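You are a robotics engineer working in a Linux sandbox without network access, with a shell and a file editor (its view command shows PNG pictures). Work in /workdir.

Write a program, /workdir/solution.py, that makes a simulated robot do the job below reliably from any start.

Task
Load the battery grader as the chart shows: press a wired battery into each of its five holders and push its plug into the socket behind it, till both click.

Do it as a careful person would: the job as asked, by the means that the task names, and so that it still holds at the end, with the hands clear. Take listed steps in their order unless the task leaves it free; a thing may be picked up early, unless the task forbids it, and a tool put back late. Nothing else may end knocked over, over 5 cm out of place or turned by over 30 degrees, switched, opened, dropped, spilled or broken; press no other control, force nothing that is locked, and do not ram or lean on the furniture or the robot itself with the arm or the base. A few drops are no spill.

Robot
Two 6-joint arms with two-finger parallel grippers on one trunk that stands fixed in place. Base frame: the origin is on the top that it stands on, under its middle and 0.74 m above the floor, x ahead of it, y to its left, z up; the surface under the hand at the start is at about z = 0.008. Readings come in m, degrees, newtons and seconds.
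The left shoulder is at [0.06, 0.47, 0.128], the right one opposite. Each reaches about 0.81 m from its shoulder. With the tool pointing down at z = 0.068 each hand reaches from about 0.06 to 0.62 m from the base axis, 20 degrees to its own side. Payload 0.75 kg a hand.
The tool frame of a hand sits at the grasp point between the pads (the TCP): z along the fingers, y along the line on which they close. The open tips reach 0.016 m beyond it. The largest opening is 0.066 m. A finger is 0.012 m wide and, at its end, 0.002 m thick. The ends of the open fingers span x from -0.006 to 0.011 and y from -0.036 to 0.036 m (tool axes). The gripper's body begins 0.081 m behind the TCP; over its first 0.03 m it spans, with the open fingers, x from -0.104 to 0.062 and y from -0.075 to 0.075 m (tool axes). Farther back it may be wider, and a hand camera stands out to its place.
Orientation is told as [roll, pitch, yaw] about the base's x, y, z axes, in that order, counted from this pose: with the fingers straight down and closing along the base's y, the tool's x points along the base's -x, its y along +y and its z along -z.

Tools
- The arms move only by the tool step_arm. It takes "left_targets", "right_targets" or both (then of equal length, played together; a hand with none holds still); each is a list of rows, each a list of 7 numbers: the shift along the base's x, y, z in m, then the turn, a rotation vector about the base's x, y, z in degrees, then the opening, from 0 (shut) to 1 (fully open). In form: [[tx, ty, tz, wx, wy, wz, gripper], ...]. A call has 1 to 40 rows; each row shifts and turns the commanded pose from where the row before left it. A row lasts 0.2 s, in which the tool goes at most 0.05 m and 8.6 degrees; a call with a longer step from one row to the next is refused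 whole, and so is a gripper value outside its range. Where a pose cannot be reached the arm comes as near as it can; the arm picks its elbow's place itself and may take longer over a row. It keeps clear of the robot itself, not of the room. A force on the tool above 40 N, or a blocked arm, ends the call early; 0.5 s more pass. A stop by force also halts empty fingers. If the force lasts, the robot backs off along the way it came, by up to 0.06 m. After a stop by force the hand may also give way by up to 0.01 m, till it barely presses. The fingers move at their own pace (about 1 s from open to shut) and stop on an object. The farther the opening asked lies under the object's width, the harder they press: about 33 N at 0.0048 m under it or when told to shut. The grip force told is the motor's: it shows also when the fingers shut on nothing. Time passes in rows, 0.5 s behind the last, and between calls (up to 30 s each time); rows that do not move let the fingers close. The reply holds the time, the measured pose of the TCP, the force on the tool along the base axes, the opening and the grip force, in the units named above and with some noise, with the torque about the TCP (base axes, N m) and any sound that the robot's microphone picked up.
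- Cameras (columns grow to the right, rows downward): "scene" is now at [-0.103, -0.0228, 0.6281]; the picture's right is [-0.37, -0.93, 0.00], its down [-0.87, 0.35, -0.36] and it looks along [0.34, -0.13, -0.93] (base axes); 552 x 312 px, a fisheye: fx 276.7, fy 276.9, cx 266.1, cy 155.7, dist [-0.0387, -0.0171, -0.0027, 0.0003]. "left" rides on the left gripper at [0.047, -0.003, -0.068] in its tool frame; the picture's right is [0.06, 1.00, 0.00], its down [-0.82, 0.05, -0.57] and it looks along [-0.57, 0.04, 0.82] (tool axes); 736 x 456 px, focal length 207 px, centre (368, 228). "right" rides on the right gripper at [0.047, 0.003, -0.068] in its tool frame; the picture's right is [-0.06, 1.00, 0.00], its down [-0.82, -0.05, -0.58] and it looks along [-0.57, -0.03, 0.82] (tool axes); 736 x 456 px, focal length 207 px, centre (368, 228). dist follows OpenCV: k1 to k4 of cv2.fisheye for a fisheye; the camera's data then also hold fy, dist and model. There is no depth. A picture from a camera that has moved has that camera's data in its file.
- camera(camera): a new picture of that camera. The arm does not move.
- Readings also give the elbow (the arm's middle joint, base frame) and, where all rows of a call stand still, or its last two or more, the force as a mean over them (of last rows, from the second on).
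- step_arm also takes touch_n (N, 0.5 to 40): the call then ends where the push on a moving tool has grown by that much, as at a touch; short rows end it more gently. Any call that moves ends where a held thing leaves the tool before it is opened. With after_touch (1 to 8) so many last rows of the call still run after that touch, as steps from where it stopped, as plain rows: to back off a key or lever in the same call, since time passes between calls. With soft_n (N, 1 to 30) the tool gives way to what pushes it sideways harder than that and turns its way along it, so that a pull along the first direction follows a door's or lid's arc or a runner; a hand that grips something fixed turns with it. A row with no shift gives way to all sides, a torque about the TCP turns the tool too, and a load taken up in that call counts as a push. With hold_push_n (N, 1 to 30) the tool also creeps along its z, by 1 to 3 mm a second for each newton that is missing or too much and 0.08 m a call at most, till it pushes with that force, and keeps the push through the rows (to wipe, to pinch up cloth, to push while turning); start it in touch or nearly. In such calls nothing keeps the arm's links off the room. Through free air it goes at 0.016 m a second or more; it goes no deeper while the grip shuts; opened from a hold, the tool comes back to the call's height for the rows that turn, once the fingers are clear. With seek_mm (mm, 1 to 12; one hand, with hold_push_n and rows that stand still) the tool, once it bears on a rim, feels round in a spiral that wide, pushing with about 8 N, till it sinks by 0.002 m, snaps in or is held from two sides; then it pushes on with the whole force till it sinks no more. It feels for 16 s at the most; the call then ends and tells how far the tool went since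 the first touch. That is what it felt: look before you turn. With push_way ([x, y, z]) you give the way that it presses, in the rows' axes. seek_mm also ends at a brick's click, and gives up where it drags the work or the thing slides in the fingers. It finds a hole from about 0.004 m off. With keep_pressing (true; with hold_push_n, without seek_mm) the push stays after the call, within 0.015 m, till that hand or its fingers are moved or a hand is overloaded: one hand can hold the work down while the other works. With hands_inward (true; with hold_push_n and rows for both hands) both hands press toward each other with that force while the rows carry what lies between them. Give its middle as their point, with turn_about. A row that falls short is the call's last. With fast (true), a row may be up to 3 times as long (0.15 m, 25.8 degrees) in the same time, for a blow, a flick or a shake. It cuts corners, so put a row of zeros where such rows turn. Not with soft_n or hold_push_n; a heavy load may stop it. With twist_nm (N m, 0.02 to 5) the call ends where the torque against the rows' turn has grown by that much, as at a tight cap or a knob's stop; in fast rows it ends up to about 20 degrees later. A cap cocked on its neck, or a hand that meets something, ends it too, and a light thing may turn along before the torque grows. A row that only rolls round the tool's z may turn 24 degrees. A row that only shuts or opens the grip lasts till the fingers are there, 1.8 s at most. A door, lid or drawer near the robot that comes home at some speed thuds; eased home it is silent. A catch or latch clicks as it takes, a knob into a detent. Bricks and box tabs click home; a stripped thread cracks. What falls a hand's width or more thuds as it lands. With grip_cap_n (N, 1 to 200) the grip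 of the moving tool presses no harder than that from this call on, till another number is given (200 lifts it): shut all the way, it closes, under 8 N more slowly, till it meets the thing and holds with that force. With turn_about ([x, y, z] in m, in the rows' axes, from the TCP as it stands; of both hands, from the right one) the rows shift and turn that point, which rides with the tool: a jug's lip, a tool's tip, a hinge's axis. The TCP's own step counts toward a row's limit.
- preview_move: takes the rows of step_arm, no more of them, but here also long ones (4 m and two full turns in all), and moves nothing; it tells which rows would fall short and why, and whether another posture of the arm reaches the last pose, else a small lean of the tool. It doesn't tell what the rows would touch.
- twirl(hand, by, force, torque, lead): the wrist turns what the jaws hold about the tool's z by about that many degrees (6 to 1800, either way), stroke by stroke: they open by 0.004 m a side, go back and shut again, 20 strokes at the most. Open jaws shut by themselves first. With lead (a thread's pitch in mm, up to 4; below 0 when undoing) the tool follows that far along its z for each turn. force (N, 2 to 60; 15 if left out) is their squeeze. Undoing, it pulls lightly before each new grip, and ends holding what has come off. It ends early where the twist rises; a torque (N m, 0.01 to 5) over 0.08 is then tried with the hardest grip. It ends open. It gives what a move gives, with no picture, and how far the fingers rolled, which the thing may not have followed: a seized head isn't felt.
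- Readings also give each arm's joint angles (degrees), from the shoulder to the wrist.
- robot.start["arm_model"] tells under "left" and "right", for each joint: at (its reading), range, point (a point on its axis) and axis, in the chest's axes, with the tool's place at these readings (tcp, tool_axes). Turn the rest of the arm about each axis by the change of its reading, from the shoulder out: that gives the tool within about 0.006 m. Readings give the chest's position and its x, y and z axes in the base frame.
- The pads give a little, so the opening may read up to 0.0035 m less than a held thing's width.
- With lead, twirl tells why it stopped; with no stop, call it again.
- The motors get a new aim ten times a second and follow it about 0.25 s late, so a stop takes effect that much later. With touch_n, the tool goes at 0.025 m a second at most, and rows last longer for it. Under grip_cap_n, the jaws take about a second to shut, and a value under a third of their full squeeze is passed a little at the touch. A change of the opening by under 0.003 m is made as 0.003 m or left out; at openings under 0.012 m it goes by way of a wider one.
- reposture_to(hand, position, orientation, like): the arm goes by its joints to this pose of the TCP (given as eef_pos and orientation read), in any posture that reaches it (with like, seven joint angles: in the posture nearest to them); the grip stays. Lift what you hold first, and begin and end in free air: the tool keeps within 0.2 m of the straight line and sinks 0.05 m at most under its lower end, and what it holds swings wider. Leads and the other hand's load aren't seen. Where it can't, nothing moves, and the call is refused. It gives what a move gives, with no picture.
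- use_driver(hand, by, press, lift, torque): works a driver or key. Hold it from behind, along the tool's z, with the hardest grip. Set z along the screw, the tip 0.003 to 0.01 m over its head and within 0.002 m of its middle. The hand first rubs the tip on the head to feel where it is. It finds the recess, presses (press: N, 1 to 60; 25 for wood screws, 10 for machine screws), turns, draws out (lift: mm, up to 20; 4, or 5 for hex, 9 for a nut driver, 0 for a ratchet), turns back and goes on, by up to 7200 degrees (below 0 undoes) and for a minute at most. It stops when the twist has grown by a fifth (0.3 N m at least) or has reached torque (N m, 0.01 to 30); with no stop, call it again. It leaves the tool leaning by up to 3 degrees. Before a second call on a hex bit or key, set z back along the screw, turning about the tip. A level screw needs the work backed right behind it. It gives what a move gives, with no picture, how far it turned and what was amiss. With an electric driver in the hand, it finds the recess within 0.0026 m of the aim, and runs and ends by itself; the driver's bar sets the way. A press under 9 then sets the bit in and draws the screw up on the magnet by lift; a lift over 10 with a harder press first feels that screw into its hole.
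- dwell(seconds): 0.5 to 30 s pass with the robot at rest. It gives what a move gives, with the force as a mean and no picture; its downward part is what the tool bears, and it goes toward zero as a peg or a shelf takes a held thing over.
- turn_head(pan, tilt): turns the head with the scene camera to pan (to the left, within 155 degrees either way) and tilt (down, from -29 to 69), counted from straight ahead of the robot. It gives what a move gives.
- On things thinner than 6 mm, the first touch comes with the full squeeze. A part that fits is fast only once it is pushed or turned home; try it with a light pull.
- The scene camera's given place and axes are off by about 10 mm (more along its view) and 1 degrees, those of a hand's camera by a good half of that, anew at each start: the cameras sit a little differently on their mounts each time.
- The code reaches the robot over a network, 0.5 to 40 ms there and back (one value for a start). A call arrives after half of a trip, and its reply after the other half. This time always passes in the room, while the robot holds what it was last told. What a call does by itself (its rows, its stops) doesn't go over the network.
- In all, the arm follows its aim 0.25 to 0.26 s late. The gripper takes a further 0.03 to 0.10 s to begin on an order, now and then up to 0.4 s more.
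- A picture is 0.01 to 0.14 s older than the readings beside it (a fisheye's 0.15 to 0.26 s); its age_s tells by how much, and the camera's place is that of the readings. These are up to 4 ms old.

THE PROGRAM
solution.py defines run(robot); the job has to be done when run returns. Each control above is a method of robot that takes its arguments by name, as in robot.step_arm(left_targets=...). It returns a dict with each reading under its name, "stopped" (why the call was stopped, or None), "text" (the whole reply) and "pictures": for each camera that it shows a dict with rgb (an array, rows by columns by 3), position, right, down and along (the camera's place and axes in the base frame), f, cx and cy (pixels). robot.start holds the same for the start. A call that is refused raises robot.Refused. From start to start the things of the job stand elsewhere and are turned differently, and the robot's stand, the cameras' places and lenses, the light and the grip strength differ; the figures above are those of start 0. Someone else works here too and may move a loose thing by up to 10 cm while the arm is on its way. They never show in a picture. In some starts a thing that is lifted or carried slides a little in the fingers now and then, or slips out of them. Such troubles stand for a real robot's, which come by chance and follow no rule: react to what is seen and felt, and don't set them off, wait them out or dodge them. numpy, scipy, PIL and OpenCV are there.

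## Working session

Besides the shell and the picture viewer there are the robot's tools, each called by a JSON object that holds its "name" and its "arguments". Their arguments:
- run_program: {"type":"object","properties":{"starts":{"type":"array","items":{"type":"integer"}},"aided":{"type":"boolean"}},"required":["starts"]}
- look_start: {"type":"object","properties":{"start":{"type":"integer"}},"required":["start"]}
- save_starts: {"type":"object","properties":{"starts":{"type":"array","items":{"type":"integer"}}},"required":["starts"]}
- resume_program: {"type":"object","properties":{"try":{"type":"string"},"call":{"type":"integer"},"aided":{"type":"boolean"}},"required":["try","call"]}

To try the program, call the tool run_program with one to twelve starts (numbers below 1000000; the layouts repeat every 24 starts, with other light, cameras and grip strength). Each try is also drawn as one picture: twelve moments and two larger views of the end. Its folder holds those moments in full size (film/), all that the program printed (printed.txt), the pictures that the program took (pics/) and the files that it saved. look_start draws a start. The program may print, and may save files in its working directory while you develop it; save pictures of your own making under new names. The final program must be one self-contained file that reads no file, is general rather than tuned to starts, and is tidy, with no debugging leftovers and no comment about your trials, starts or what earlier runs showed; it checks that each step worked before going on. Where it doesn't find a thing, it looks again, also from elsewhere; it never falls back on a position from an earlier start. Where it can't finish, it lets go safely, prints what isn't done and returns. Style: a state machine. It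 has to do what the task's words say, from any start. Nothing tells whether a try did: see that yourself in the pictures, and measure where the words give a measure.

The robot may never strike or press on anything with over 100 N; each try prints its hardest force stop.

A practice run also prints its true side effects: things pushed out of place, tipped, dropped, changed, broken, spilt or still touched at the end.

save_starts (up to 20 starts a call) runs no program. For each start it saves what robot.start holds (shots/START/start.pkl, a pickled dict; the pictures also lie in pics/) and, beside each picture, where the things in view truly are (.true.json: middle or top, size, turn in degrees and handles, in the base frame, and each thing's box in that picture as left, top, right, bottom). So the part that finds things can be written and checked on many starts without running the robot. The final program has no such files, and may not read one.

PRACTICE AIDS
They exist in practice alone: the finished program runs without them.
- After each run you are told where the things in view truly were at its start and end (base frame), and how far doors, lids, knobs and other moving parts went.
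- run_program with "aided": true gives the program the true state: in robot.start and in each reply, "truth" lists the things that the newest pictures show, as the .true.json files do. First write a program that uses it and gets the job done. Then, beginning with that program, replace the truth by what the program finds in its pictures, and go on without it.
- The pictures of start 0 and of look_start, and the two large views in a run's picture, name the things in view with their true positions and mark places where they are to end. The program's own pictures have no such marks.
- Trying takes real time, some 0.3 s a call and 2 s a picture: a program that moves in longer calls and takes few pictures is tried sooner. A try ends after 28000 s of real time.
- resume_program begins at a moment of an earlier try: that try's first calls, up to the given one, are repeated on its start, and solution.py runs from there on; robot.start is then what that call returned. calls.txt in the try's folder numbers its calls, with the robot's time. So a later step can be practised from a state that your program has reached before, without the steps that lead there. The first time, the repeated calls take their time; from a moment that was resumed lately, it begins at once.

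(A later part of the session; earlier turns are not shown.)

```bash
cd /workdir; cat src/c_arm.py
```

```text
# ---------------------------------------------------------------------------- arms

STIFFNESS = np.array([85.0, 240.0, 125.0, 65.0, 115.0, 30.0])  # of the joints, in N m per radian
BLOCKED_N, FIRM_N = 16, 22


def sounds_in(reply):
    return re.findall(r"heard: (.*)", reply.get("text", ""))


class Chain:
    """The kinematics of an arm, in the base frame."""

    def __init__(self, model, chest):
        self.used = [i for i, (low, high) in enumerate(model["range"]) if high > low]
        self.axes = unit(np.array(model["axis"])[self.used]) @ chest[:3, :3].T
        self.points = apply(chest, np.array(model["point"])[self.used])
        self.zero = np.array(model["at"])[self.used] * DEG
        self.limits = np.array(model["range"])[self.used] * DEG
        turn = Rotation.from_matrix(np.array(model["tool_axes"]).T).as_matrix()
        self.tool = chest @ pose(turn, model["tcp"])
        self.shoulder = self.points[1]
        self.wrist = apply(inv(self.tool), self.points[4])
        self.length = np.linalg.norm(np.diff(self.points[[1, 2, 4]], axis=0), axis=1).sum()

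    def forward(self, joints, point=None):
        """The tool's pose, and how each joint nudges it (or a point of it)."""
        frame, axes, points = np.eye(4), [], []
        for axis, place, angle in zip(self.axes, self.points, joints - self.zero):
            axes.append(frame[:3, :3] @ axis)
            points.append(apply(frame, place))
            turn = rot(axis * angle)
            frame = frame @ pose(turn, place - turn @ place)
        frame = frame @ self.tool
        point = frame[:3, 3] if point is None else apply(frame, point)
        return frame, np.hstack([axes, np.cross(axes, point - np.array(points))]).T

    def inverse(self, target, joints):
        """The joint angles for a tool pose in the posture of `joints`, or None."""
        for _ in range(30):
            frame, jacobian = self.forward(joints)
            miss = between(frame, target)
            if np.abs(miss).max() < 2e-5:
                return joints
            step = np.linalg.solve(jacobian.T @ jacobian + 1e-6 * np.eye(6), jacobian.T @ miss)
            joints = joints + step / max(1, np.abs(step).max() / 0.4)
        return None

    def solve(self, target):
        """The joint angles for a tool pose in the arm's usual posture, or None."""
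        if self.stretch(target) > 1:
            return None
        joints = self.zero.copy()
        was, goal = (apply(frame, self.wrist) - self.points[0] for frame in (self.tool, target))
        joints[0] += wrap(np.arctan2(goal[1], goal[0]) - np.arctan2(was[1], was[0])) * self.axes[0][2]
        frame, jacobian = self.forward(joints)
        was, goal = frame[:, 1], target[:, 1]
        joints[5] += (np.arctan2(goal[1], goal[0]) - np.arctan2(was[1], was[0])) * np.sign(jacobian[2, 5])
        joints = self.inverse(target, wrap(joints))
        return None if joints is None else wrap(joints)

    def stretch(self, frame):
        """How much of the arm's length the tool pose takes."""
        return np.linalg.norm(apply(frame, self.wrist) - self.shoulder) / self.length

    def allows(self, joints, margin=3 * DEG):
        return bool(np.all((joints > self.limits[:, 0] + margin) & (joints < self.limits[:, 1] - margin)))


class Slack:
    """How far each joint rests behind its aim: its sag, plus or minus its friction. A Kalman filter."""

    def __init__(self):
        self.state = np.c_[np.zeros(6), (0.28, 0.6, 0.42, 0.2, 0.12, 0.15)] * DEG
        self.doubt = np.tile(np.diag(np.square((1.0 * DEG, 0.1 * DEG))), (6, 1, 1))

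    def lead(self, way):
        return self.state[:, 0] + way * self.state[:, 1]

    def rest(self, joints, aims):
        """Where the joints come to rest for each of these aims, for a few likely frictions."""
        friction = self.state[:, 1] + np.array([-0.07, 0, 0.07])[:, None, None] * DEG
        return np.clip(joints, aims - self.state[:, 0] - friction, aims - self.state[:, 0] + friction)

    def learn(self, lag, moved, travel):
        """Take in the lag after a move in free air; `travel` is the largest turn of a joint."""
        self.doubt += np.diag(np.square((0.02 * DEG + 0.05 * travel, 0.01 * DEG + 0.002 * min(travel, 0.4))))
        for joint, (sag, friction) in enumerate(self.state):
            stuck = abs(moved[joint]) < 0.025 * DEG
            slope = np.array([1, np.sign(lag[joint] - sag if stuck else moved[joint])])
            surprise = lag[joint] + stuck * slope[1] * 0.1 * DEG - slope @ (sag, friction)
            if stuck and surprise * slope[1] < 0:
                continue
            spread = self.doubt[joint] @ slope
            gain = spread / (slope @ spread + (0.12 * DEG) ** 2)
            self.state[joint] += gain * surprise
            self.doubt[joint] -= np.outer(gain, spread)
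        self.state[:, 1] = np.clip(self.state[:, 1], 0.08 * DEG, 1.3 * DEG)


class Hand:
    """An arm with its gripper and camera, moved and read in the world frame.

    The readings are off by the joints' zero errors and by the camera's mount. These and the
    robot's place are estimated from every picture of the grader, by a Kalman filter.
    """

    def __init__(self, robot, side):
        self.robot, self.side, self.reply = robot, side, robot.start
        start = robot.start
        chest = pose(Rotation.from_matrix(np.array(start["chest axes"]).T).as_matrix(), start["chest position"])
        self.chain = Chain(start["arm_model"][side], chest)
        self.command, self.opening = self.reading(), FULL_OPENING
        self.mount = inv(self.reading()) @ View(start["pictures"][side]).told
        self.stand = np.eye(4)
        self.zeros = np.zeros(6)
        self.trim = np.eye(4)
        self.doubt = np.diag(np.square(np.r_[np.array([0.5, 0.5, 0.6, 2.5, 2.5, 3.0]) * DEG,
                                             3 * DEG, 0.03, 0.03, 1 * MM, [0.5 * DEG] * 3]))
        self.slack = Slack()
        self.sounds = []
        self.misses = []

    # Readings.

    def value(self, name):
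        return self.reply[f"{self.side}_{name}"]

    def reading(self):
        turn = Rotation.from_euler("xyz", self.value("orientation"), degrees=True).as_matrix()
        return pose(turn @ np.diag([-1.0, 1.0, -1.0]), self.value("eef_pos"))

    def joints(self):
        """The joint angles, to the finer steps of the tool's reading."""
        coarse = np.array(self.value("joint angles"))[self.chain.used] * DEG
        frame, jacobian = self.chain.forward(coarse)
        weights = np.array([1 / (0.1 * DEG)] * 3 + [1 / (0.15 * MM)] * 3)
        rows = np.vstack([jacobian * weights[:, None], np.eye(6) / (0.1 * DEG)])
        miss = np.r_[between(frame, self.reading()) * weights, np.zeros(6)]
        return coarse + np.linalg.lstsq(rows, miss, rcond=None)[0]

    def clicked(self):
        return any(word in sound for sound in self.sounds for word in ("snap", "click"))

    def force(self):
        return self.stand[:3, :3] @ self.value("force")

    def tool(self):
        """Where the tool truly is."""
        return self.stand @ self.chain.forward(self.joints() + self.zeros)[0] @ self.trim

    def tip(self):
        return apply(self.tool(), TIP)

    def joints_for(self, target):
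        """The joint readings at which the tool truly is at target, or None."""
        joints = self.chain.solve(inv(self.stand) @ target @ inv(self.trim))
        if joints is None or not self.chain.allows(joints - self.zeros):
            return None
        return joints - self.zeros

    def stretch(self, target):
        return self.chain.stretch(inv(self.stand) @ target @ inv(self.trim))

    # Pictures.

    def look(self):
        reply = self.robot.camera(camera=self.side)
        self.sounds += sounds_in(reply)
        view = View(reply["pictures"][self.side])
        view.camera = self.tool() @ self.mount
        view.cover = finger_cover(view, self.mount, self.value("width"))
        return view

    def look_from(self, target):
        """A picture from a world pose, or from as near as the arm's length allows; None if it can't go."""
        toward = apply(self.stand, self.chain.shoulder) - apply(target, self.chain.wrist)
        excess = max(self.stretch(target) - 0.95, 0) * self.chain.length
        target = shifted(target, *(1.2 * excess * unit(toward * (1, 1, 0))))
        if not (self.reaches(target) and self.move(target)):
            return None
        view = self.look()
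        self.find_grader(view)
        return view

    def find_mount(self, view):
        """Find the camera's place on the hand from the open fingers. True if that worked."""
        outline = finger_outline(self.value("width"))
        spread = [0.5 * DEG] * 3 + [0.008] * 3
        shifts = 0.007 * (np.indices((3, 3, 3)).reshape(3, -1).T - 1)
        fits = [Fit(view, outline, self.mount, pose(None, shift), spread, (16, 8, 4, 2, 2), TIP)
                for shift in shifts]
        best = max(fits, key=lambda fit: fit.count)
        if best.count >= 46:
            self.mount = inv(best.pose) @ self.mount
        return best.count >= 46

    def find_grader(self, view, guess=None, reaches=(6, 3, 2)):
        """Correct the hand's pose by the grader in a picture. True if it was seen well enough."""
        camera = view.camera if guess is None else guess
        spread = np.r_[[1 * DEG] * 3, [3 * MM] * 3] * (1 if guess is None else 4)
        fit = Fit(view, grader_outline, camera, np.eye(4), spread, reaches, camera[:3, 3])
        self.last_fit = fit
        if fit.count < 25:
            return False
        view.camera = inv(fit.pose) @ camera
        self._learn(view.camera, np.linalg.inv(fit.information))
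        return True

    def _learn(self, camera, noise):
        joints = self.joints()
        noise = noise + np.diag(np.square([0.25 * DEG] * 3 + [0.8 * MM] * 3))
        self.trim = np.eye(4)
        turn = self.stand[:3, :3]
        frame, jacobian = self.chain.forward(joints + self.zeros, self.mount[:3, 3])
        tool = self.stand @ frame
        expected = tool @ self.mount
        slopes = np.zeros((6, 13))
        slopes[:, :6] = np.vstack([turn @ jacobian[:3], turn @ jacobian[3:]])
        slopes[:, 6] = np.r_[0, 0, 1, np.cross((0, 0, 1), expected[:3, 3] - self.stand[:3, 3])]
        slopes[3:, 7:10] = np.eye(3)
        lever = expected[:3, 3] - apply(tool, TIP)
        slopes[:, 10:] = np.vstack([tool[:3, :3], np.cross(tool[:3, :3].T, lever).T])
        gain = self.doubt @ slopes.T @ np.linalg.inv(slopes @ self.doubt @ slopes.T + noise)
        self.surprise = between(expected, camera)
        change = gain @ self.surprise
        self.doubt = self.doubt - gain @ slopes @ self.doubt
        self.zeros = self.zeros + change[:6]
        self.stand = nudged(self.stand, np.r_[0, 0, change[6:10]])
        self.mount = pose(rot(change[10:]), TIP - rot(change[10:]) @ TIP) @ self.mount
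        self.trim = inv(self.tool()) @ camera @ inv(self.mount)

    # Moves.

    def grip_value(self):
        return float(np.clip(self.opening / FULL_OPENING, 0, 1))

    def rows(self, frames, pace):
        """Rows that take the commanded pose through frames, `pace` m a row at the most."""
        rows, last = [], self.command
        grip = self.grip_value()
        for frame in frames:
            step = between(last, frame)
            count = int(np.ceil(max(1, np.linalg.norm(step[3:]) / pace, np.linalg.norm(step[:3]) / (8.4 * DEG))))
            rows += [[*map(float, step[3:] / count), *map(float, step[:3] / count / DEG), grip]] * count
            last = frame
        return rows

    def send(self, frames, pace=0.048, **options):
        """Command the tool through base frames. False if it was stopped or fell short."""
        rows = self.rows(frames, pace)
        for first in range(0, len(rows), 40):
            self.reply = self.robot.step_arm(**{f"{self.side}_targets": rows[first:first + 40]}, **options)
            self.sounds += sounds_in(self.reply)
            if self.reply["stopped"] or "out of reach" in self.reply["text"]:
                self.command = self.reading()
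                return False
        self.command = frames[-1]
        return True

    def path(self, targets, pace):
        """Joint readings, a row apart, on straight lines through world poses; None if out of reach."""
        path, last = [], self.joints()
        for target in targets:
            joints = self.joints_for(target)
            if joints is None:
                return None
            frames = [self.chain.forward(last + t * (joints - last))[0] for t in np.linspace(0, 1, 5)]
            turn = max(np.linalg.norm(between(a, b)[:3]) for a, b in zip(frames, frames[1:]))
            start, shift = frames[0][:3, 3], frames[-1][:3, 3] - frames[0][:3, 3]
            count = int(max(np.linalg.norm(shift) / pace, 4 * turn / (7 * DEG))) + 1
            for t in np.arange(1, count + 1) / count:
                curved = last + t * (joints - last)
                straight = self.chain.inverse(pose(self.chain.forward(curved)[0][:3, :3], start + t * shift), curved)
                path.append(curved if straight is None else straight)
            last = joints
        return path

    def can_link(self, targets):
        """Whether the joints lead through these world poses without a flip."""
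        last = None
        for target in targets:
            joints = self.joints_for(target) if self.stretch(target) < 0.965 else None
            if joints is None or joints[4] < 15 * DEG or last is not None and np.abs(joints - last).max() > 150 * DEG:
                return False
            last = joints
        return True

    def reaches(self, *targets):
        """Whether the arm can go through these world poses from where it is."""
        path = self.path(targets, 0.1) if max(map(self.stretch, targets)) < 0.97 else None
        if path is None:
            return False
        keep = np.unique(np.linspace(len(path) - 1, 0, 36).round().astype(int))
        frames = [self.command] + [self.chain.forward(path[i])[0] for i in keep]
        steps = [between(a, b) for a, b in zip(frames, frames[1:])]
        rows = [[*map(float, step[3:]), *map(float, step[:3] / DEG), self.grip_value()] for step in steps]
        try:
            return "every row is in reach" in self.robot.preview_move(**{f"{self.side}_targets": rows})["text"]
        except self.robot.Refused:
            return False

    def follow(self, path, **options):
        """Take the joints along a path, leading each by its lag, and come to rest."""
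        before = last = self.joints()
        frames, way = [], np.zeros(6)
        for joints in path:
            way = np.where(np.abs(joints - last) > 0.02 * DEG, np.sign(joints - last), way)
            aim = joints + self.slack.lead(way)
            frames.append(self.chain.forward(aim)[0])
            last = joints
        if not self.send(frames + frames[-1:] * (1 if len(path) == 1 else 2), **options):
            return False
        return self._came_to_rest(aim, before, way if len(path) > 1 else None)

    def _came_to_rest(self, aim, before, way=None):
        """Learn from the lag that a move has left. False if something is in the hand's way."""
        if np.linalg.norm(self.force()) > BLOCKED_N:
            return False
        now = self.joints()
        self.slack.learn(aim - now, now - before if way is None else way, np.abs(now - before).max())
        return True

    def move(self, *targets, pace=0.04, **options):
        """Take the tool through world poses in free air. False if that didn't work."""
        path = self.path(targets, pace)
        return path is not None and self.follow(path, **options)

    def off_line(self, target, point, way):
        """How far a point of the tool is short of a world pose, and how it misses the line that leads there."""
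        miss = apply(target, point) - apply(self.tool(), point)
        return miss @ way, miss - (miss @ way) * way

    def stepped(self, command, step):
        return shifted(command, *(self.stand[:3, :3].T @ step))

    def approach(self, target, point, way, run_up):
        """Bring a point of the tool to a world pose along a straight line. False if that didn't work.

        The run-up takes up the joints' friction, and the small steps after it turn no joint back.
        """
        for _ in range(3):
            if not all(self.move(shifted(target, *(-back * way)), pace=0.015) for back in (run_up + 0.008, run_up)):
                return False
            for _ in range(12):
                short, aside = self.off_line(target, point, way)
                size = np.linalg.norm(aside)
                if short < 0.8 * MM:
                    break
                step = min(short, 2 * MM) * way + (size / 2 if size < 1.5 * MM else min(size, 2 * MM)) * unit(aside)
                if not self.send([self.stepped(self.command, step)] * 2):
                    return False
            if short < 2 * MM and size < 1.2 * MM:
                return True
        return short < 2 * MM and size < 2.5 * MM

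    def press(self, target, point, way, forces, entered=np.inf, stay=False):
        """Push a point of the tool along `way` to a world pose, with one force after the other. True at a click.

        The arm is far softer in some directions than in others. So it aims only a little ahead,
        and the force comes from leading each joint by the torque that it has to give.
        A click is followed by one last, firm push. It does not push firmly while more than `entered` short.
        """
        command, aimed = self.command, self.off_line(target, point, way)[0]
        self.sounds.clear()
        for force in forces:
            clicked = self.clicked()
            force = FIRM_N * way if clicked else force
            short, aside = self.off_line(target, point, way)
            if short > entered and force @ way >= FIRM_N and not clicked:
                break
            step = aimed - np.clip(short - 1.5 * MM, 0, max(aimed, 0))
            command, aimed = self.stepped(command, step * way + 0.4 * aside * (force @ way < 2)), aimed - step
            joints = self.joints()
            aim = self.chain.inverse(command, joints)
            torques = self.chain.forward(joints, point)[1][3:].T @ self.stand[:3, :3].T @ force
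            if aim is None or not self.send([self.chain.forward(aim + torques / STIFFNESS)[0]] * 2):
                break
            TRAIL.append(trail(self, target, point, way, force))
            if clicked:
                break
        if not stay:
            self.relax()
        return self.clicked()

    def relax(self):
        """Stop pushing, and stay."""
        self.send([self.chain.forward(self.joints() + self.slack.lead(0))[0]] * 2, 0.015)

    def creep(self, target, weights=(1, 1, 1)):
        """Bring the fingertips closer to those of a world pose by a pure shift, which jitters least."""
        before = self.joints()
        aim = self.chain.inverse(self.command, before)
        slopes = self.stand[:3, :3] @ self.chain.forward(before, TIP)[1].reshape(2, 3, 6)
        per_shift = np.linalg.inv(self.chain.forward(before)[1])[:, 3:]
        turn = between(self.tool(), target)[:3]
        miss = apply(target, TIP) - self.tip()
        shift = self.stand[:3, :3].T @ miss
        for size in (4 * MM, 1.5 * MM, 0.5 * MM, 0.15 * MM):
            shifts = shift + size * GRID
            moved = self.slack.rest(before, aim + shifts @ per_shift.T) - before
            cost = (np.sum(((moved @ slopes[1].T - miss) * weights) ** 2, axis=-1)
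                    + np.sum((0.03 * (moved @ slopes[0].T - turn)) ** 2, axis=-1)).mean(axis=0)
            shift = shifts[np.argmin(cost)]
        return self.send([shifted(self.command, *shift)] * 2) and self._came_to_rest(aim + per_shift @ shift, before)

    def settle(self, target, tolerance=0.6 * MM, tries=6):
        """Move to a world pose and correct until the fingertips are there. False if they aren't near."""
        miss = np.inf
        for _ in range(tries):
            if not (self.creep(target) if miss < 3 * MM else self.move(target, pace=0.015)):
                return False
            miss = np.linalg.norm(self.tip() - apply(target, TIP))
            self.misses.append(miss)
            if miss < tolerance:
                break
        return miss < 3 * tolerance

    def grip(self, opening, **options):
        self.opening = opening
        self.send([self.command], **options)
        return self.value("width")
```

```bash
cd /workdir; cat src/b_vision.py src/b_xplug.py; cat dev/x_dev.py dev/drv.py
```

```text
# ---------------------------------------------------------------------------- pictures

class View:
    """A picture with its lens, and the colour layers that the edge fits use."""

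    def __init__(self, picture):
        self.rgb = np.asarray(picture["rgb"], np.float32)
        self.focal = np.array([picture["f"], picture.get("fy", picture["f"])])
        self.centre = np.array([picture["cx"], picture["cy"]]) - 0.5
        self.fisheye = picture.get("dist") if picture.get("model") == "fisheye" else None
        axes = np.stack([picture[name] for name in ("right", "down", "along")], axis=1)
        self.told = pose(Rotation.from_matrix(axes).as_matrix(), picture["position"])
        self.camera = None
        self.cover = np.zeros(self.rgb.shape[:2], bool)
        self.smooth = cv2.GaussianBlur(self.rgb, (0, 0), 0.7)

    def pixels(self, points):
        """Where points of the camera's frame show in the picture."""
        flat = points[..., :2] / np.maximum(points[..., 2:], 1e-4)
        if self.fisheye is not None:
            radius = np.maximum(np.linalg.norm(flat, axis=-1, keepdims=True), 1e-9)
            angle = np.arctan(radius)
            bend = 1 + sum(k * angle ** (2 * i + 2) for i, k in enumerate(self.fisheye))
            flat = flat * angle * bend / radius
        return flat * self.focal + self.centre

    def colours(self, pixels):
        """The colours at a grid of pixel positions; black outside of the picture."""
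        grid = np.clip(pixels, -9, 9999).astype(np.float32)
        return cv2.remap(self.smooth, grid[..., 0], grid[..., 1], cv2.INTER_LINEAR)

    def contains(self, pixels, margin=3):
        size = np.array(self.rgb.shape[1::-1])
        return np.all((pixels > margin) & (pixels < size - 1 - margin), axis=-1)

    def shows(self, points):
        """Which world points lie in the picture and not behind the fingers."""
        pixels = self.pixels(apply(inv(self.camera), points))
        inside = self.contains(pixels)
        columns, rows = np.moveaxis((pixels * inside[..., None]).astype(int), -1, 0)
        return inside & ~self.cover[rows, columns]

    def plan(self, middle, half, height, step):
        """The level plane at that height as seen from above, and the place of each pixel."""
        xs, ys = (m + np.arange(-h, h + step / 2, step) for m, h in zip(middle, half))
        places = np.stack(np.meshgrid(xs, ys, indexing="ij"), axis=-1)
        points = np.dstack([places, np.full(places.shape[:2], height)])
        return self.colours(self.pixels(apply(inv(self.camera), points))), places


def grey(rgb):
    return rgb.mean(axis=-1)


def blueness(rgb):
    return (rgb[..., 2] - rgb[..., 0]) / (grey(rgb) + 20)


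def yellowness(rgb):
    return ((rgb[..., 0] + rgb[..., 1]) / 2 - rgb[..., 2]) / (grey(rgb) + 20)


def redness(rgb):
    return (rgb[..., 0] - rgb[..., 1]) / (grey(rgb) + 20)


# Kinds of edges: colour weights that rise outward, and a test of the colours inside and outside.
DARK, YELLOW, BLUE, WHITE, SHADED_YELLOW = range(5)
EDGE_WEIGHTS = np.array([[1 / 3, 1 / 3, 1 / 3], [-0.5, -0.5, 1], [1, 0, -1], [-0.2, -0.3, -0.5], [-0.5, -0.5, 1]])
EDGE_TESTS = (
    lambda inside, outside: (grey(inside) < 0.7 * grey(outside)) & (blueness(inside) < 0.35),
    lambda inside, outside: (yellowness(inside) > 0.4) & (grey(outside) > 0.7 * grey(inside)),
    lambda inside, outside: (blueness(inside) > 0.4) & (blueness(outside) < 0.6 * blueness(inside)),
    lambda inside, outside: grey(inside) > grey(outside) + 4,
    lambda inside, outside: (yellowness(inside) > np.maximum(yellowness(outside), 0.12) + 0.15) & (grey(outside) > 0.6 * grey(inside)),
)


def sampled(segments):
    """Edge points with direction, outward side and kind, from (from, to, outward, kind, count)."""
    rows = [np.r_[np.add(a, t * np.subtract(b, a)), np.subtract(b, a), outward, kind]
            for a, b, outward, kind, count in segments for t in (np.arange(count) + 0.5) / count]
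    return np.array(rows)


def find_edges(view, edges, seen, reach):
    """Look across each edge point for its edge: which were found, where, and the normals."""
    points = apply(seen, edges[:, :3])
    here = view.pixels(points)
    along, outward = (view.pixels(points + 1e-4 * unit(edges[:, i:i + 3]) @ seen[:3, :3].T) - here
                      for i in (3, 6))
    along = unit(along)
    normal = along[:, ::-1] * (1, -1)
    normal *= np.where(np.sum(normal * outward, axis=1) < 0, -1, 1)[:, None]
    kind = edges[:, 9].astype(int)
    offsets = np.arange(-reach - 2.5, reach + 2.6, 0.5)
    line = here[:, None] + normal[:, None] * offsets[:, None]
    strips = [view.colours(line + side * along[:, None]) for side in (-1, 0, 1)]
    colours = sum(strips) / 3
    level = np.einsum("nkc,nc->nk", colours, EDGE_WEIGHTS[kind])
    rise = level[:, 2:] - level[:, :-2]
    before, peak, after = rise[:, 3:-5], rise[:, 4:-4], rise[:, 5:-3]
    crosswise = np.einsum("nkc,nc->nk", strips[2] - strips[0], EDGE_WEIGHTS[kind])[:, 5:-5] / 2
    good = (peak >= before) & (peak > after) & (peak > 2.5) & (np.abs(crosswise) < 0.6 * peak + 1)
    for index, test in enumerate(EDGE_TESTS):
        rows = kind == index
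        good[rows] &= test(colours[rows, 1:-9], colours[rows, 9:-1])
    best = np.argmax(good * peak / (1 + (offsets[5:-5] / reach) ** 2), axis=1)
    pick = np.arange(len(best)), best
    bend = np.minimum(before[pick] - 2 * peak[pick] + after[pick], -1e-6)
    offset = offsets[5:-5][best] + np.clip(0.25 * (before[pick] - after[pick]) / bend, -0.5, 0.5)
    found = good[pick] & (points[:, 2] > 0.015) & view.contains(here, reach / 2 + 3)
    return found, here + normal * offset[:, None], normal


class Fit:
    """A model laid onto its edges in a picture.

    The model's frame is given in a reference frame, in which the camera stands at `camera`.
    `spread` holds the doubt of the guess, as standard deviations of a nudge in the model's axes.
    """

    def __init__(self, view, outline, camera, guess, spread, reaches, pivot=(0, 0, 0)):
        start = inv(camera) @ guess
        prior = np.diag(1 / np.square(spread))
        step = np.zeros(6)
        for reach in reaches:
            seen = start @ self._motion(step, pivot)
            edges = outline(inv(seen)[:3, 3])
            found, target, normal = find_edges(view, edges, seen, reach)
            points, target, normal = edges[found, :3], target[found], normal[found]
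            scale = max(reach / 5, 0.4)
            for _ in range(4):
                seen = start @ self._motion(step, pivot)
                local = apply(seen, points)
                miss = np.sum((view.pixels(local) - target) * normal, axis=1)
                lateral = normal * view.focal / local[:, 2:]
                depth = -np.sum(lateral * local[:, :2], axis=1) / local[:, 2]
                slope = np.c_[lateral, depth] @ seen[:3, :3]
                jacobian = np.c_[np.cross(points - pivot, slope), slope]
                weight = 1 / (1 + (miss / scale) ** 2) / (1.5 * scale) ** 2
                self.information = jacobian.T @ (jacobian * weight[:, None]) + prior
                step -= np.linalg.solve(self.information, jacobian.T @ (weight * miss) + prior @ step)
        self.step = step
        self.pose = guess @ self._motion(step, pivot)
        self.matched = edges[found][np.abs(miss) < 0.8]
        self.count = len(self.matched)
        self.doubt = np.sqrt(np.diag(np.linalg.inv(self.information)))

    @staticmethod
    def _motion(step, pivot):
        turn = rot(step[:3])
        return pose(turn, pivot + step[3:] - turn @ pivot)


def grader_outline(eye):
    """The outlines of the holders' bases, of the sockets' yellow marks and of their holes."""
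    half_x, half_y = HOLDER_HALF
    segments = []
    for y in CHANNEL_Y:
        for side in (1, -1):
            edge = y + side * half_y
            z = PLATE_Z if side * (eye[1] - edge) > 0 else HOLDER_Z
            segments.append(((-0.018, edge, z), (0.018, edge, z), (0, side, 0), DARK, 7))
            end = side * half_x
            if side * (eye[0] - end) > 0:
                segments.append(((end, y - 0.011, PLATE_Z), (end, y + 0.011, PLATE_Z), (side, 0, 0), DARK, 6))
            for (wide, high), kind, count in ((MARK_HALF, YELLOW, 5), (HOLE_HALF, DARK, 2)):
                for sense in (np.array([0, 1, 0]), np.array([0, 0, 1])):
                    middle = np.array([PANEL_X, y, SOCKET_Z]) + side * sense * (0, wide, high)
                    run = 0.75 * (1 - sense) * (0, wide, high)
                    segments.append((middle - run, middle + run, side * sense, kind, count))
    return sampled(segments)


def finger_lines(width):
    """For each finger at that opening, in the tool frame: its inner, end and outer edge."""
    lines = np.array([[(-1.4, -0.2, 16.2), (-13.0, 3.0, -14.3)], [(-1.4, -0.2, 16.2), (8.5, -0.2, 16.0)],
                      [(8.5, 1.4, 16.0), (12.9, 9.9, -4.2)]]) * MM + (0, width / 2, 0)
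    return lines, lines * (1, -1, 1)


def finger_outline(width):
    segments = []
    for side, lines in zip((1, -1), finger_lines(width)):
        for (a, b), outward, count in zip(lines, ((0, -side, 0), (0, -side, 0), (1, side, 0)), (12, 6, 10)):
            segments.append((a + 0.12 * (b - a), b - 0.12 * (b - a), outward, DARK, count))
    edges = sampled(segments)
    return lambda eye: edges


def finger_cover(view, mount, width):
    """The part of a hand's picture that its own fingers hide."""
    cover = np.zeros(view.rgb.shape[:2], np.uint8)
    for lines in finger_lines(width):
        inner, _, outer = view.pixels(apply(inv(mount), lines))
        far = [line[0] + 2000 * unit(line[1] - line[0]) for line in (inner, outer)]
        cv2.fillConvexPoly(cover, np.round([far[0], inner[0], outer[0], far[1]]).astype(np.int32), 1)
    return cv2.dilate(cover, np.ones((5, 5), np.uint8)) > 0


def cell_outline(eye):
    """The outline of a battery as seen from eye."""
    toward = np.arctan2(eye[2], eye[1])
    spread = np.arccos(min(CELL_R / np.hypot(eye[1], eye[2]), 0.99))
    axis = np.array([1.0, 0, 0])
    segments = []
    for side in (1, -1):
        angle = toward + side * spread
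        out = np.array([0, np.cos(angle), np.sin(angle)])
        segments.append((CELL_R * out - 0.029 * axis, CELL_R * out + 0.029 * axis, out, BLUE, 20))
        facing = side * eye[0] > CELL_HALF
        for angle in toward + np.pi * facing + np.linspace(-1, 1, 9):
            out = np.array([0, np.cos(angle), np.sin(angle)])
            rim = (CELL_R - 0.0003) * out + side * (CELL_HALF - 0.0003) * axis
            run = 1e-4 * np.cross(axis, out)
            segments.append((rim - run, rim + run, out if facing else side * axis, BLUE, 1))
    return sampled(segments)


def blobs(mask, places):
    """Middle, direction, length and width of each patch of a plan's mask."""
    labels, count = ndimage.label(mask)
    found = []
    for index, box in enumerate(ndimage.find_objects(labels)):
        points = places[box][labels[box] == index + 1]
        if len(points) > 12:
            values, vectors = np.linalg.eigh(np.cov(points.T))
            width, length = np.sqrt(12 * np.maximum(values, 0))
            found.append((points.mean(axis=0), np.arctan2(vectors[1, 1], vectors[0, 1]), length, width))
    return found


def find_cells(view, middle, half, step, height=CELL_R):
    """Level poses of the batteries that show around a place, each either way round."""
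    rgb, places = view.plan(middle, half, height, step)
    blue = np.clip((blueness(rgb) - 0.3) / 0.3, 0, 1)
    count = int(0.045 / step)
    offsets = (np.indices((2 * count + 1,) * 2).transpose(1, 2, 0) - count) * step
    yaws = np.arange(-90, 90, 6) * DEG
    kernels = []
    for yaw in yaws:
        along, across = np.abs(offsets @ rot((0, 0, yaw))[:2, :2]).transpose(2, 0, 1)
        inside = (along < 0.03) & (across < 0.007)
        around = (along < 0.043) & (across < 0.018) & ((along > 0.036) | (across > 0.012))
        kernels.append(inside / inside.sum() - 0.7 * around / around.sum())
    cells = []
    while len(cells) < 8:
        scores = np.array([cv2.filter2D(blue, -1, kernel) for kernel in kernels])
        turn, *peak = np.unravel_index(np.argmax(scores), scores.shape)
        if scores.max() < 0.5:
            break
        cells.append(flat_pose((*places[tuple(peak)], height), yaws[turn]))
        along, across = np.abs((places - cells[-1][:2, 3]) @ cells[-1][:2, :2]).transpose(2, 0, 1)
        blue[(along < 0.036) & (across < 0.01)] = 0
    return cells


def find_holder_row(view, middle, half):
    """Middle, yaw and apparent scale of the row of five holders in view.camera's frame, or None."""
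    rgb, places = view.plan(middle, half, HOLDER_Z, 1.5 * MM)
    level = grey(rgb)
    dark = (level > 0) & (level < 0.55 * ndimage.maximum_filter(ndimage.uniform_filter(level, 5), 25))
    spots = np.array([b[0] for b in blobs(dark & (blueness(rgb) < 0.35), places)
                      if 0.06 < b[2] < 0.105 and 0.02 < b[3] < 0.048]).reshape(-1, 2)
    best = None
    for first in spots:
        for last in spots:
            span = first - last
            scale = np.linalg.norm(span) / np.ptp(CHANNEL_Y)
            if not 0.85 < scale < 1.18 or span[1] < 2 * abs(span[0]):
                continue
            row = last + np.linspace(0, 1, 5)[:, None] * span
            miss = np.linalg.norm(row[:, None] - spots, axis=2).min(axis=1).max()
            beside = view.colours(view.pixels(apply(inv(view.camera), np.c_[
                row - (0.05 * scale, 0), np.full(5, PLATE_Z)])[None]))
            if miss < 0.008 and np.median(grey(beside)) > 50 and (best is None or row[2, 0] < best[0][0]):
                best = row[2], np.arctan2(-span[0], span[1]), scale
    return best


def righted(camera, row):
    """The camera's world pose that puts a row of holders, seen from `camera`, where it belongs."""
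    middle, yaw, scale = row
    world = inv(flat_pose((*middle, HOLDER_Z), yaw)) @ camera
    return pose(world[:3, :3], world[:3, 3] / scale + (0, 0, HOLDER_Z))



def plug_samples():
    """Points on the plug's edges (place, direction, both faces' normals) and on its faces."""
    edges, faces, axes = [], [], np.eye(3)
    for box in (PLUG_BODY, PLUG_NOSE):
        middle, half = box.mean(axis=0), (box[1] - box[0]) / 2
        for a, b, c in ((0, 1, 2), (1, 2, 0), (2, 0, 1)):
            run, first, second = axes[[a, b, c]] * half
            count = round(half[a] / (1.3 * MM))
            for u, v in ((1, 1), (1, -1), (-1, 1), (-1, -1)):
                corner = middle + u * first + v * second
                if box is PLUG_BODY or corner[0] > box[0, 0] + MM:
                    edges += [np.r_[corner + t * run, axes[a], u * axes[b], v * axes[c]]
                              for t in 0.7 * np.linspace(-1, 1, count)]
                inward = (0.5 * (u * first + v * second) + (box is PLUG_NOSE and a > 0) * axes[0] * 1.2 * MM)
                faces += [middle + side * run + inward for side in (1, -1)]
    return np.array(edges, np.float32), np.array(faces, np.float32)


PLUG_EDGES, PLUG_FACES = plug_samples()
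PLUG_CORNERS = np.array([corner for box in (PLUG_BODY, PLUG_NOSE) for corner in product(*box.T)])
PLUG_TAIL = np.float32([(-1, 0, 0), (-2.5, 0, 0), (-4, 0, 0)]) * MM


def unhidden(points, eyes, front=np.inf):
    """For each eye, which of the points in the plug's frame the plug does not hide, nor a socket beyond `front`."""
    rays = 1 / (eyes[:, None] - points + 1e-9)
    free = points[:, 0] < front
    for low, high in np.float32([PLUG_BODY, PLUG_NOSE]):
        near, far = (low + 1e-5 - points) * rays, (high - 1e-5 - points) * rays
        free = free & (np.maximum(np.minimum(near, far).max(axis=2), 0) > np.maximum(near, far).min(axis=2))
    return free


class PlugSight:
    """Tells how well poses of a plug agree with one picture."""

    def __init__(self, view, blur):
        self.view = view
        white = np.percentile(grey(view.smooth), 90)
        level = cv2.GaussianBlur(view.rgb[..., 1:].mean(axis=2), (0, 0), blur) / white
        self.slopes = np.dstack(np.gradient(level)[::-1]).astype(np.float32) * blur
        colour = np.maximum(np.abs(redness(view.smooth)), np.abs(blueness(view.smooth) + 0.07))
        pale = np.clip((grey(view.smooth) / white - 0.2) / 0.15, 0, 1) * np.clip((0.25 - colour) / 0.1, 0, 1)
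        lead = lead_odds(view)[..., 1]
        plain = ~view.cover & (ndimage.maximum_filter(lead, 5) <= 0)
        self.layers = np.dstack([pale, lead, ~view.cover, plain]).astype(np.float32)

    def scores(self, turns, places, front=np.inf):
        camera = self.view.camera
        eyes = np.einsum("nij,ni->nj", turns, camera[:3, 3] - places).astype(np.float32)
        turns, places = camera[:3, :3].T @ turns, (places - camera[:3, 3]) @ camera[:3, :3]

        def project(points):
            return np.clip(self.view.pixels(points @ turns.transpose(0, 2, 1) + places[:, None]), -9, 9999).astype(np.float32)

        def read(layers, grid):
            return cv2.remap(layers, grid[..., 0], grid[..., 1], cv2.INTER_LINEAR)

        points = PLUG_EDGES[:, :3]
        grid = project(points)
        run = project(points + MM * PLUG_EDGES[:, 3:6]) - grid
        size = np.linalg.norm(run, axis=2) + 1e-6
        slope = read(self.slopes, grid)
        across = np.abs(slope[..., 0] * run[..., 1] - slope[..., 1] * run[..., 0]) / size
        along = np.abs(np.sum(slope * run, axis=2)) / size
        rays = unit(eyes[:, None] - points)
        facing = np.minimum(*(np.sum(rays * PLUG_EDGES[:, i:i + 3], axis=2) for i in (6, 9)))
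        weight = unhidden(points, eyes, front) * read(self.layers, grid)[..., 3] * np.where(facing > 0, np.minimum(facing / 0.3, 1), 1)
        total = np.sum(weight * size * (np.log((across + 0.008) / (along + 0.008)) + 0.3 * np.log1p(across / 0.008) - 0.4), axis=1)
        total *= np.maximum(places[:, 2], 0.05) / (self.view.focal[0] * MM)
        grid = project(PLUG_FACES)
        pale, _, open_, _ = read(self.layers, grid).transpose(2, 0, 1)
        rough = np.log1p(np.linalg.norm(read(self.slopes, grid), axis=2) / 0.03)
        total -= np.sum(unhidden(PLUG_FACES, eyes, front) * open_ * (3 * (1 - pale) + rough), axis=1)
        return total + 2 * np.sum(unhidden(PLUG_TAIL, eyes) * read(self.layers, project(PLUG_TAIL))[..., 1], axis=1)


def fit_plug(sights, guess, spread, count=900):
    """The plug's pose that suits the pictures best, by a cross-entropy search, and its score.

    `sights` holds the pictures at each blur. `spread` is the doubt of the guess: turns about the
    plug's middle and shifts, in its own axes.
    """
    random = np.random.default_rng(0)
    middle = PLUG_BODY.mean(axis=0)
    steps = random.normal(size=(3 * count, 6))
    for blur, pictures in sights.items():
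        for _ in range(3):
            turns = Rotation.from_rotvec(steps[:, :3] * spread[:3]).as_matrix()
            places = apply(guess, middle + steps[:, 3:] * spread[3:] - turns @ middle)
            turns = guess[:3, :3] @ turns
            scores = sum(sight.scores(turns, places) for sight in pictures)
            depths = sinking(PLUG_CORNERS @ turns.transpose(0, 2, 1) + places[:, None])
            best = np.argsort(np.sum(steps ** 2, axis=1) + len(pictures) * (depths / MM) ** 2 - scores)[:40]
            elite = steps[best]
            scatter = random.multivariate_normal(np.zeros(6), np.cov(elite.T) / 3 + (0.04 * blur) ** 2 * np.eye(6), count)
            steps = np.vstack([elite, elite[np.arange(count) % 40] + scatter])
    return pose(turns[best[0]], places[best[0]]), scores[best[0]]


def sights_of(views, blurs):
    return {blur: [PlugSight(view, blur) for view in views] for blur in blurs}


def plug_gap(views, home):
    """How far a plug stands out of its socket, and its score."""
    gaps = np.arange(-3, 10, 0.5) * MM
    places = apply(home, np.array(list(product(-gaps, (-0.6 * MM, 0, 0.6 * MM), (0,)))))
    turns = np.tile(home[:3, :3], (len(places), 1, 1))
    scores = sum(PlugSight(view, 1).scores(turns, places, PLUG_NOSE[0, 0] + MM / 10).reshape(-1, 3).max(axis=1) for view in views)
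    return gaps[np.argmax(scores)], scores.max()


def held_plug_outline(eye):
    """The edges of a plug between the fingers, seen from behind: its front before a socket's mark or hole, its rear, the lead's root."""
    (long, wide, high), front = PLUG_BODY[1], PLUG_NOSE[1]
    if not unhidden(front[None] * (1, 0, 1), eye[None]).all():
        front = np.array([long, front[1], high])
    tip = front * (1, -0.75, 1), front * (1, 0.75, 1), DOWN
    segments = [(*tip, SHADED_YELLOW, 14), (*tip, DARK, 8), (ROOT_CORNER * (1, -0.64, 1), ROOT_CORNER * (1, 0.64, 1), -DOWN, DARK, 6)]
    for side in (1, -1):
        segments += [((long, side * 0.83 * wide, high), (long, side * 0.89 * wide, high), DOWN, SHADED_YELLOW, 2),
                     ((0, side * wide, -0.4 * high), (0, side * wide, 0.8 * high), (0, side, 0), WHITE, 5),
                     ((0, -0.75 * wide, high), (0, 0.75 * wide, high), side * DOWN, DARK, 5),
                     (ROOT_CORNER * (1, side, -0.4), ROOT_CORNER * (1, side, -2), (0, side, 0), DARK, 3)]
    return sampled(segments)


def fit_held_plug(view, mount, guess):
    """The fit of a plug between the fingers that finds the most edges and strays least from a guess in the tool frame."""
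    def score(fit):
        return fit.count - np.linalg.norm(between(guess, fit.pose).reshape(2, 3), axis=1) @ (0.25 / DEG, 0.8 / MM)

    spread = [1 * DEG, 4 * DEG, 1 * DEG, 1 * MM, 0.5 * MM, 1.5 * MM]
    starts = [pitched(guess, pitch * DEG) @ pose(None, (x * MM, 0, z * MM))
              for x, z in ((0, 0), (2, 1.5), (-2, -1.5), (4, 3), (-4, -3), (-7, -3)) for pitch in range(-24, 24, 8)]
    return max((Fit(view, held_plug_outline, mount, start, spread, (5, 3, 2), PLUG_BODY.mean(axis=0)) for start in starts), key=score)


def locate_plug(views, traces):
    """The pose and score of the plug at the far end of a lead, and the trace that leads to it."""
    lead = traces[0][0]
    around = apply(pointing(lead[-1], lead[-1] - lead[-6]), MM * GRID[::6] * (7, 5, 5) + (0.008, 0, 0))
    views = sorted(views, key=lambda view: np.linalg.norm(view.camera[:3, 3] - lead[-1]) - view.shows(around).mean())[:3]
    coarse, fine = sights_of(views, (1.6,)), sights_of(views, (1.3, 0.8))
    spread = np.r_[25 * DEG, 16 * DEG, 16 * DEG, 3 * MM, 2 * MM, 2 * MM]
    leads = [lead[:-2], lead[:-4]] + [trace[0] for trace in traces[:5]]
    fits = [(*fit_plug(coarse, rolled(pointing(lead[-1], lead[-1] - lead[-4]), roll * DEG), spread, 250), lead)
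            for lead in leads for roll in (0, 60, -60)]
    fits = [(*fit_plug(fine, plug, spread / 2, 500), lead) for plug, _, lead in sorted(fits, key=lambda fit: -fit[1])[:3]]
    return max(fits, key=lambda fit: fit[1])


def belongs(views, plug, lead):
    """Whether the lead that leaves a plug, followed backward, is the traced one."""
    back = trace_lead(views, reversed_pose(plug) @ pose(None, -CELL_HALF * AHEAD))[0][0]
    return gaps_between(back[:30], lead).mean() < 0.02
import pickle,traceback,base64,zlib,time
np.set_printoptions(suppress=True,precision=4,linewidth=170)
class Logged:
    """dev: counts every call"""
    def __init__(s,robot,n=0): s.r=robot; s.start=robot.start; s.Refused=robot.Refused; s.n=n; s.last=robot.start; s.truth={}
    def __getattr__(s,name):
        f=getattr(s.r,name)
        def call(**k):
            out=f(**k); s.n+=1; s.last=out
            if name=='preview_move' and 'every row' not in out['text']: print('   preview',out['text'][:150])
            if name=='step_arm' and (out['stopped'] or 'out of reach' in out['text'] or 'heard' in out['text']):
                print('   [%d]'%s.n,[l[:160] for l in out['text'].split('\n') if l.startswith(('heard','stopped')) or 'out of reach' in l])
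            return out
        return call
def show(h,tag=''):
    T=h.tool(); print('  ',tag,h.side,'tip',(h.tip()/MM).round(1),'rot',(rotvec(T[:3,:3]@np.diag([-1.,1,-1]))/DEG).round(1),'F',h.force().round(1),'w',h.value('width'),'g',h.value('grasp_force'),'n',h.robot.n)
def pp(P): return '%s %s'%((P[:3,3]/MM).round(1),Rotation.from_matrix(P[:3,:3]).as_euler('ZYX',degrees=True).round(1))
def truth(h,name):
    return [dict(t,w=apply(h.stand,t['centre'])) for t in h.robot.last.get('truth',[]) if name in t['name']]
def packed(v,h): return dict(camera=v.camera,jpg=cv2.imencode('.jpg',v.rgb.astype(np.uint8),[1,98,cv2.IMWRITE_JPEG_SAMPLING_FACTOR,cv2.IMWRITE_JPEG_SAMPLING_FACTOR_444])[1].tobytes(),focal=v.focal,centre=v.centre,tool=h.tool(),width=h.value('width'),mount=h.mount,side=h.side,stand=h.stand,n=h.robot.n,truth=h.robot.last.get('truth'))
def near_truth(h,name,p):
    T=[t for t in truth(h,name) if np.linalg.norm(t['w']-p)<0.03]
    return min(T,key=lambda t:np.linalg.norm(t['w']-p)) if T else None
def trail(h,target,point,way,force):
    p=apply(h.tool(),point); out='%d:(%.1f %.1f %.1f|%.0f)'%(force@way,*((p-apply(target,point))/MM),-h.force()@way)
    t=near_truth(h,'wired battery',p) if way[2] else None
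    return out+('[%.1f %.1f %.1f]'%tuple((t['w']-apply(target,point))/MM) if t else '')
import copy
NSB=[0]; DATA=[]; JOB=None; SAVED={}; TRAIL=[]; STOP=None
LOG=open('log.txt','w'); _print=print
def print(*a):
    _print(*a,file=LOG); LOG.flush()
    if isinstance(a[0],str) and a[0].split(':')[0] in State.__members__ and ':' in a[0]:
        NSB[0]+=1; show(JOB.hand)
        if NSB[0]<=10: _print('SETBACK',JOB.robot.n,JOB.channel,*a)
    if isinstance(a[0],str) and a[0].startswith('Not done'): _print(*a)
def note(*a): print('   ',*a)
KEEP=('held','pinched','home','pregrasp','plug')
def keep(tag,P,views):
    if tag in KEEP: DATA.append((tag,P,[packed(v,JOB.hand) for v in views]))
def frozen(job,state):
    d={k:v for k,v in job.__dict__.items() if k not in('robot','hands','hand','loose','seated','battery','views')}
    N=lambda b:dict(b.__dict__,views=None); d['bats']=([dict(N(b),inspected=False) for b in job.loose],{k:N(b) for k,b in job.seated.items()},job.battery and N(job.battery))
    hs={}
    for s,h in job.hands.items():
        e={k:v for k,v in h.__dict__.items() if k not in('robot','chain','slack','last_fit')}
        e['reply']={k:v for k,v in h.reply.items() if k not in('pictures','truth')}
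        hs[s]=(e,copy.deepcopy(h.chain.__dict__),copy.deepcopy(h.slack.__dict__))
    return pickle.dumps((state.name,d,hs,job.hand.side))
def thawed(robot,blob):
    name,d,hs,side=pickle.loads(blob); job=Job(robot); lo,se,ba=d.pop('bats'); job.__dict__.update(d); job.hands={}
    def B(e): b=Battery(e['spot'],e['side']); b.__dict__.update(e); return b
    job.loose=[B(e) for e in lo]; job.seated={k:B(e) for k,e in se.items()}; job.battery=ba and B(ba)
    for s,(e,c,k) in hs.items():
        h=Hand.__new__(Hand); h.__dict__.update(e); h.robot=robot; h.chain=Chain.__new__(Chain); h.chain.__dict__.update(c); h.slack=Slack(); h.slack.__dict__.update(k); job.hands[s]=h
    job.hand=job.hands[side]; return job,State[name]
def run(robot):
    global JOB
    if 'RESUME' in globals():
        Hand.__init__=lambda s,*a:None
        JOB,state=thawed(Logged(robot,RESUME[0]),zlib.decompress(base64.b64decode(RESUME[1])))
    else: JOB,state=Job(Logged(robot)),State.FIND_GRADER
    job=JOB
    try:
        while state:
            print(state.name,job.robot.n,job.hand.side,job.channel); SAVED[job.robot.n]=frozen(job,state)
            if STOP and STOP(job,state): break
            state=job.step(state)
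    finally: pickle.dump(DATA,open('data.pkl','wb')); pickle.dump(SAVED,open('states.pkl','wb')); _print('seated',sorted(job.seated),'plugged',job.plugged)
_relax=Hand.relax
def relax(s):
    if TRAIL: note(' '.join(TRAIL)); TRAIL.clear()
    _relax(s)
Hand.relax=relax
```

```bash
cd /workdir; cat dev/sub.py; cat dev/mk.sh; cat dev/off.py; cat dev/res.py; cat dev/lg.sh; cat dev/ends.py; cat dev/pc.py; ls dev | head -100 | tr '\n' ' '; ls runs | tail -12
```

```text
def sub(p,*pairs):
    s=open(p).read()
    for a,b in pairs:
        if isinstance(a,tuple):
            i=s.index(a[0]); j=s.index(a[1],i); s=s[:i]+b+s[j:]
        else:
            assert s.count(a)==1,(p,a,s.count(a)); s=s.replace(a,b)
    open(p,'w').write(s)
#!/bin/sh
cd /workdir; cat src/[a-e]_*.py "$@" > solution.py; python3 -m py_compile solution.py
# offline: load(run,call) gives a thawed job without a robot
import glob,os
os.chdir('/tmp')
exec(''.join(open(f).read() for f in sorted(glob.glob('/workdir/src/[a-e]_*.py'))+['/workdir/dev/x_dev.py','/workdir/dev/drv.py']))
print=_print
def load(run,call):
    Hand.__init__=lambda s,*a:None
    return thawed(None,pickle.load(open(f'/workdir/runs/{run}/states.pkl','rb'))[call])[0]
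def why(h,ts):
    out=[]
    for t in ts:
        j=h.joints_for(t); out.append('S%.2f'%h.stretch(t) if h.stretch(t)>=0.965 else 'none' if j is None else 'j5=%d'%(j[4]/DEG) if j[4]<15*DEG else 'ok')
    return out
import json; exec(open('/workdir/dev/picmap.py').read())
exec('def crop'+open('/workdir/dev/lib.py').read().split('def crop')[1]); exec('def wire'+open('/workdir/dev/t6.py').read().split('def wire')[1].split('def along')[0])
def views_at(run,n0,n1):
    S=pickle.load(open(f'/workdir/runs/{run}/states.pkl','rb')); Hand.__init__=lambda s,*a:None
    job=thawed(None,S[min(k for k in S if k>n0)])[0]; out=[]
    for c,f in picmap(run):
        if n0<c<=n1 and 'scene' not in f:
            h=job.hands[f[:-4].split('_')[-1]]; v=picview(f)
            m0=inv(h.chain.tool)@picview(f'/workdir/runs/{run}/pics/000_{h.side}.png').told
            j=h.chain.solve(v.told@inv(m0)); cam=h.stand@h.chain.forward(j+h.zeros)[0]@h.trim@h.mount
            fit=Fit(v,grader_outline,cam,np.eye(4),np.r_[[1*DEG]*3,[3*MM]*3],(10,6,3,2),cam[:3,3])
            v.camera=inv(fit.pose)@cam if fit.count>=25 else cam; v.cover=finger_cover(v,h.mount,0.0655); v.n=c; v.count=fit.count; out.append(v)
    return out
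def polyline(v,L,col=(0,255,0)):
    p=px(v,L); return [(a,(a+b)/2,col) for a,b in zip(p,p[1:])]
import pickle,zlib,base64,sys
b=pickle.load(open(f'/workdir/runs/{sys.argv[1]}/states.pkl','rb'))[int(sys.argv[2])]
open('/tmp/res.py','w').write('RESUME=(%d,%r)\n'%(int(sys.argv[2]),base64.b64encode(zlib.compress(b)).decode()))
#!/bin/sh
# usage: lg.sh run [from] [to] : short log
awk -v a="${2:-0}" -v b="${3:-99999}" '/^[A-Z_]+ [0-9]+ /{p=($2>=a && $2<=b)} p' /workdir/runs/$1/log.txt | grep -v -E '^    [0-9-]*:\(|^PLAN' | cut -c1-170
import sys,glob,re
for r in sorted(glob.glob(f'/workdir/runs/{sys.argv[1]}_start*'),key=lambda r:int(r.split('start')[1])):
    L=open(r+'/log.txt').read().split('\n'); print('==',r.split('/')[-1],'FETCH',sum(l.startswith('FETCH ') for l in L))
    st=None; out=[]
    for l in L:
        if re.match(r'[A-Z_]+ \d',l): st=l.split()
        if l.strip().startswith('0:(') and st[0] in('PRESS_CELL','PUSH_PLUG'): out.append(st[0][-4]+st[3]+' '+re.findall(r'\d+:\([^)]*\)',l)[-1])
    print('  ',' '.join(out))
# usage: pc.py run cols scale crop call call ... : the program's pictures taken at or just after these calls
import sys,glob,subprocess
run,cols,sc,crop=sys.argv[1:5]
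exec(open('/workdir/dev/picmap.py').read()); P=picmap(run)
fs=[next(p for c,p in P if c>=int(n)) for n in sys.argv[5:]]
subprocess.run(['python3','/workdir/dev/mont.py','/tmp/m.png',cols,sc]+[f+('' if crop=='-' else '@'+crop) for f in fs])
base.py cases.pkl cases2.pkl chk21.pkl drv.py dshow.py e1.py e10.py e11.py e12.py e2.py e3.py e4.py e5.py e6.py e7.py e8.py e9.py emb.py ends.py fit0.py fit1.py fit2.py fit3.py geo.py held.pkl held2.pkl lg.sh lib.py mk.sh mkheld.py mont.py mv.py odd.py off.py p1.py p2.py pc.py picmap.py res.py sim_settle.py sub.py t1.py t10.py t11.py t12.py t13.py t2.py t3.py t4.py t5.py t6.py t7.py t8.py t9.py v1.py v2.py v3.py v4.py v5.py v6.py x_common.py x_dev.py 047_start21
048_start21
049_start21
050_start11
050_start13
050_start17
050_start21
050_start22
050_start3
050_start4
050_start6
051_start3
```

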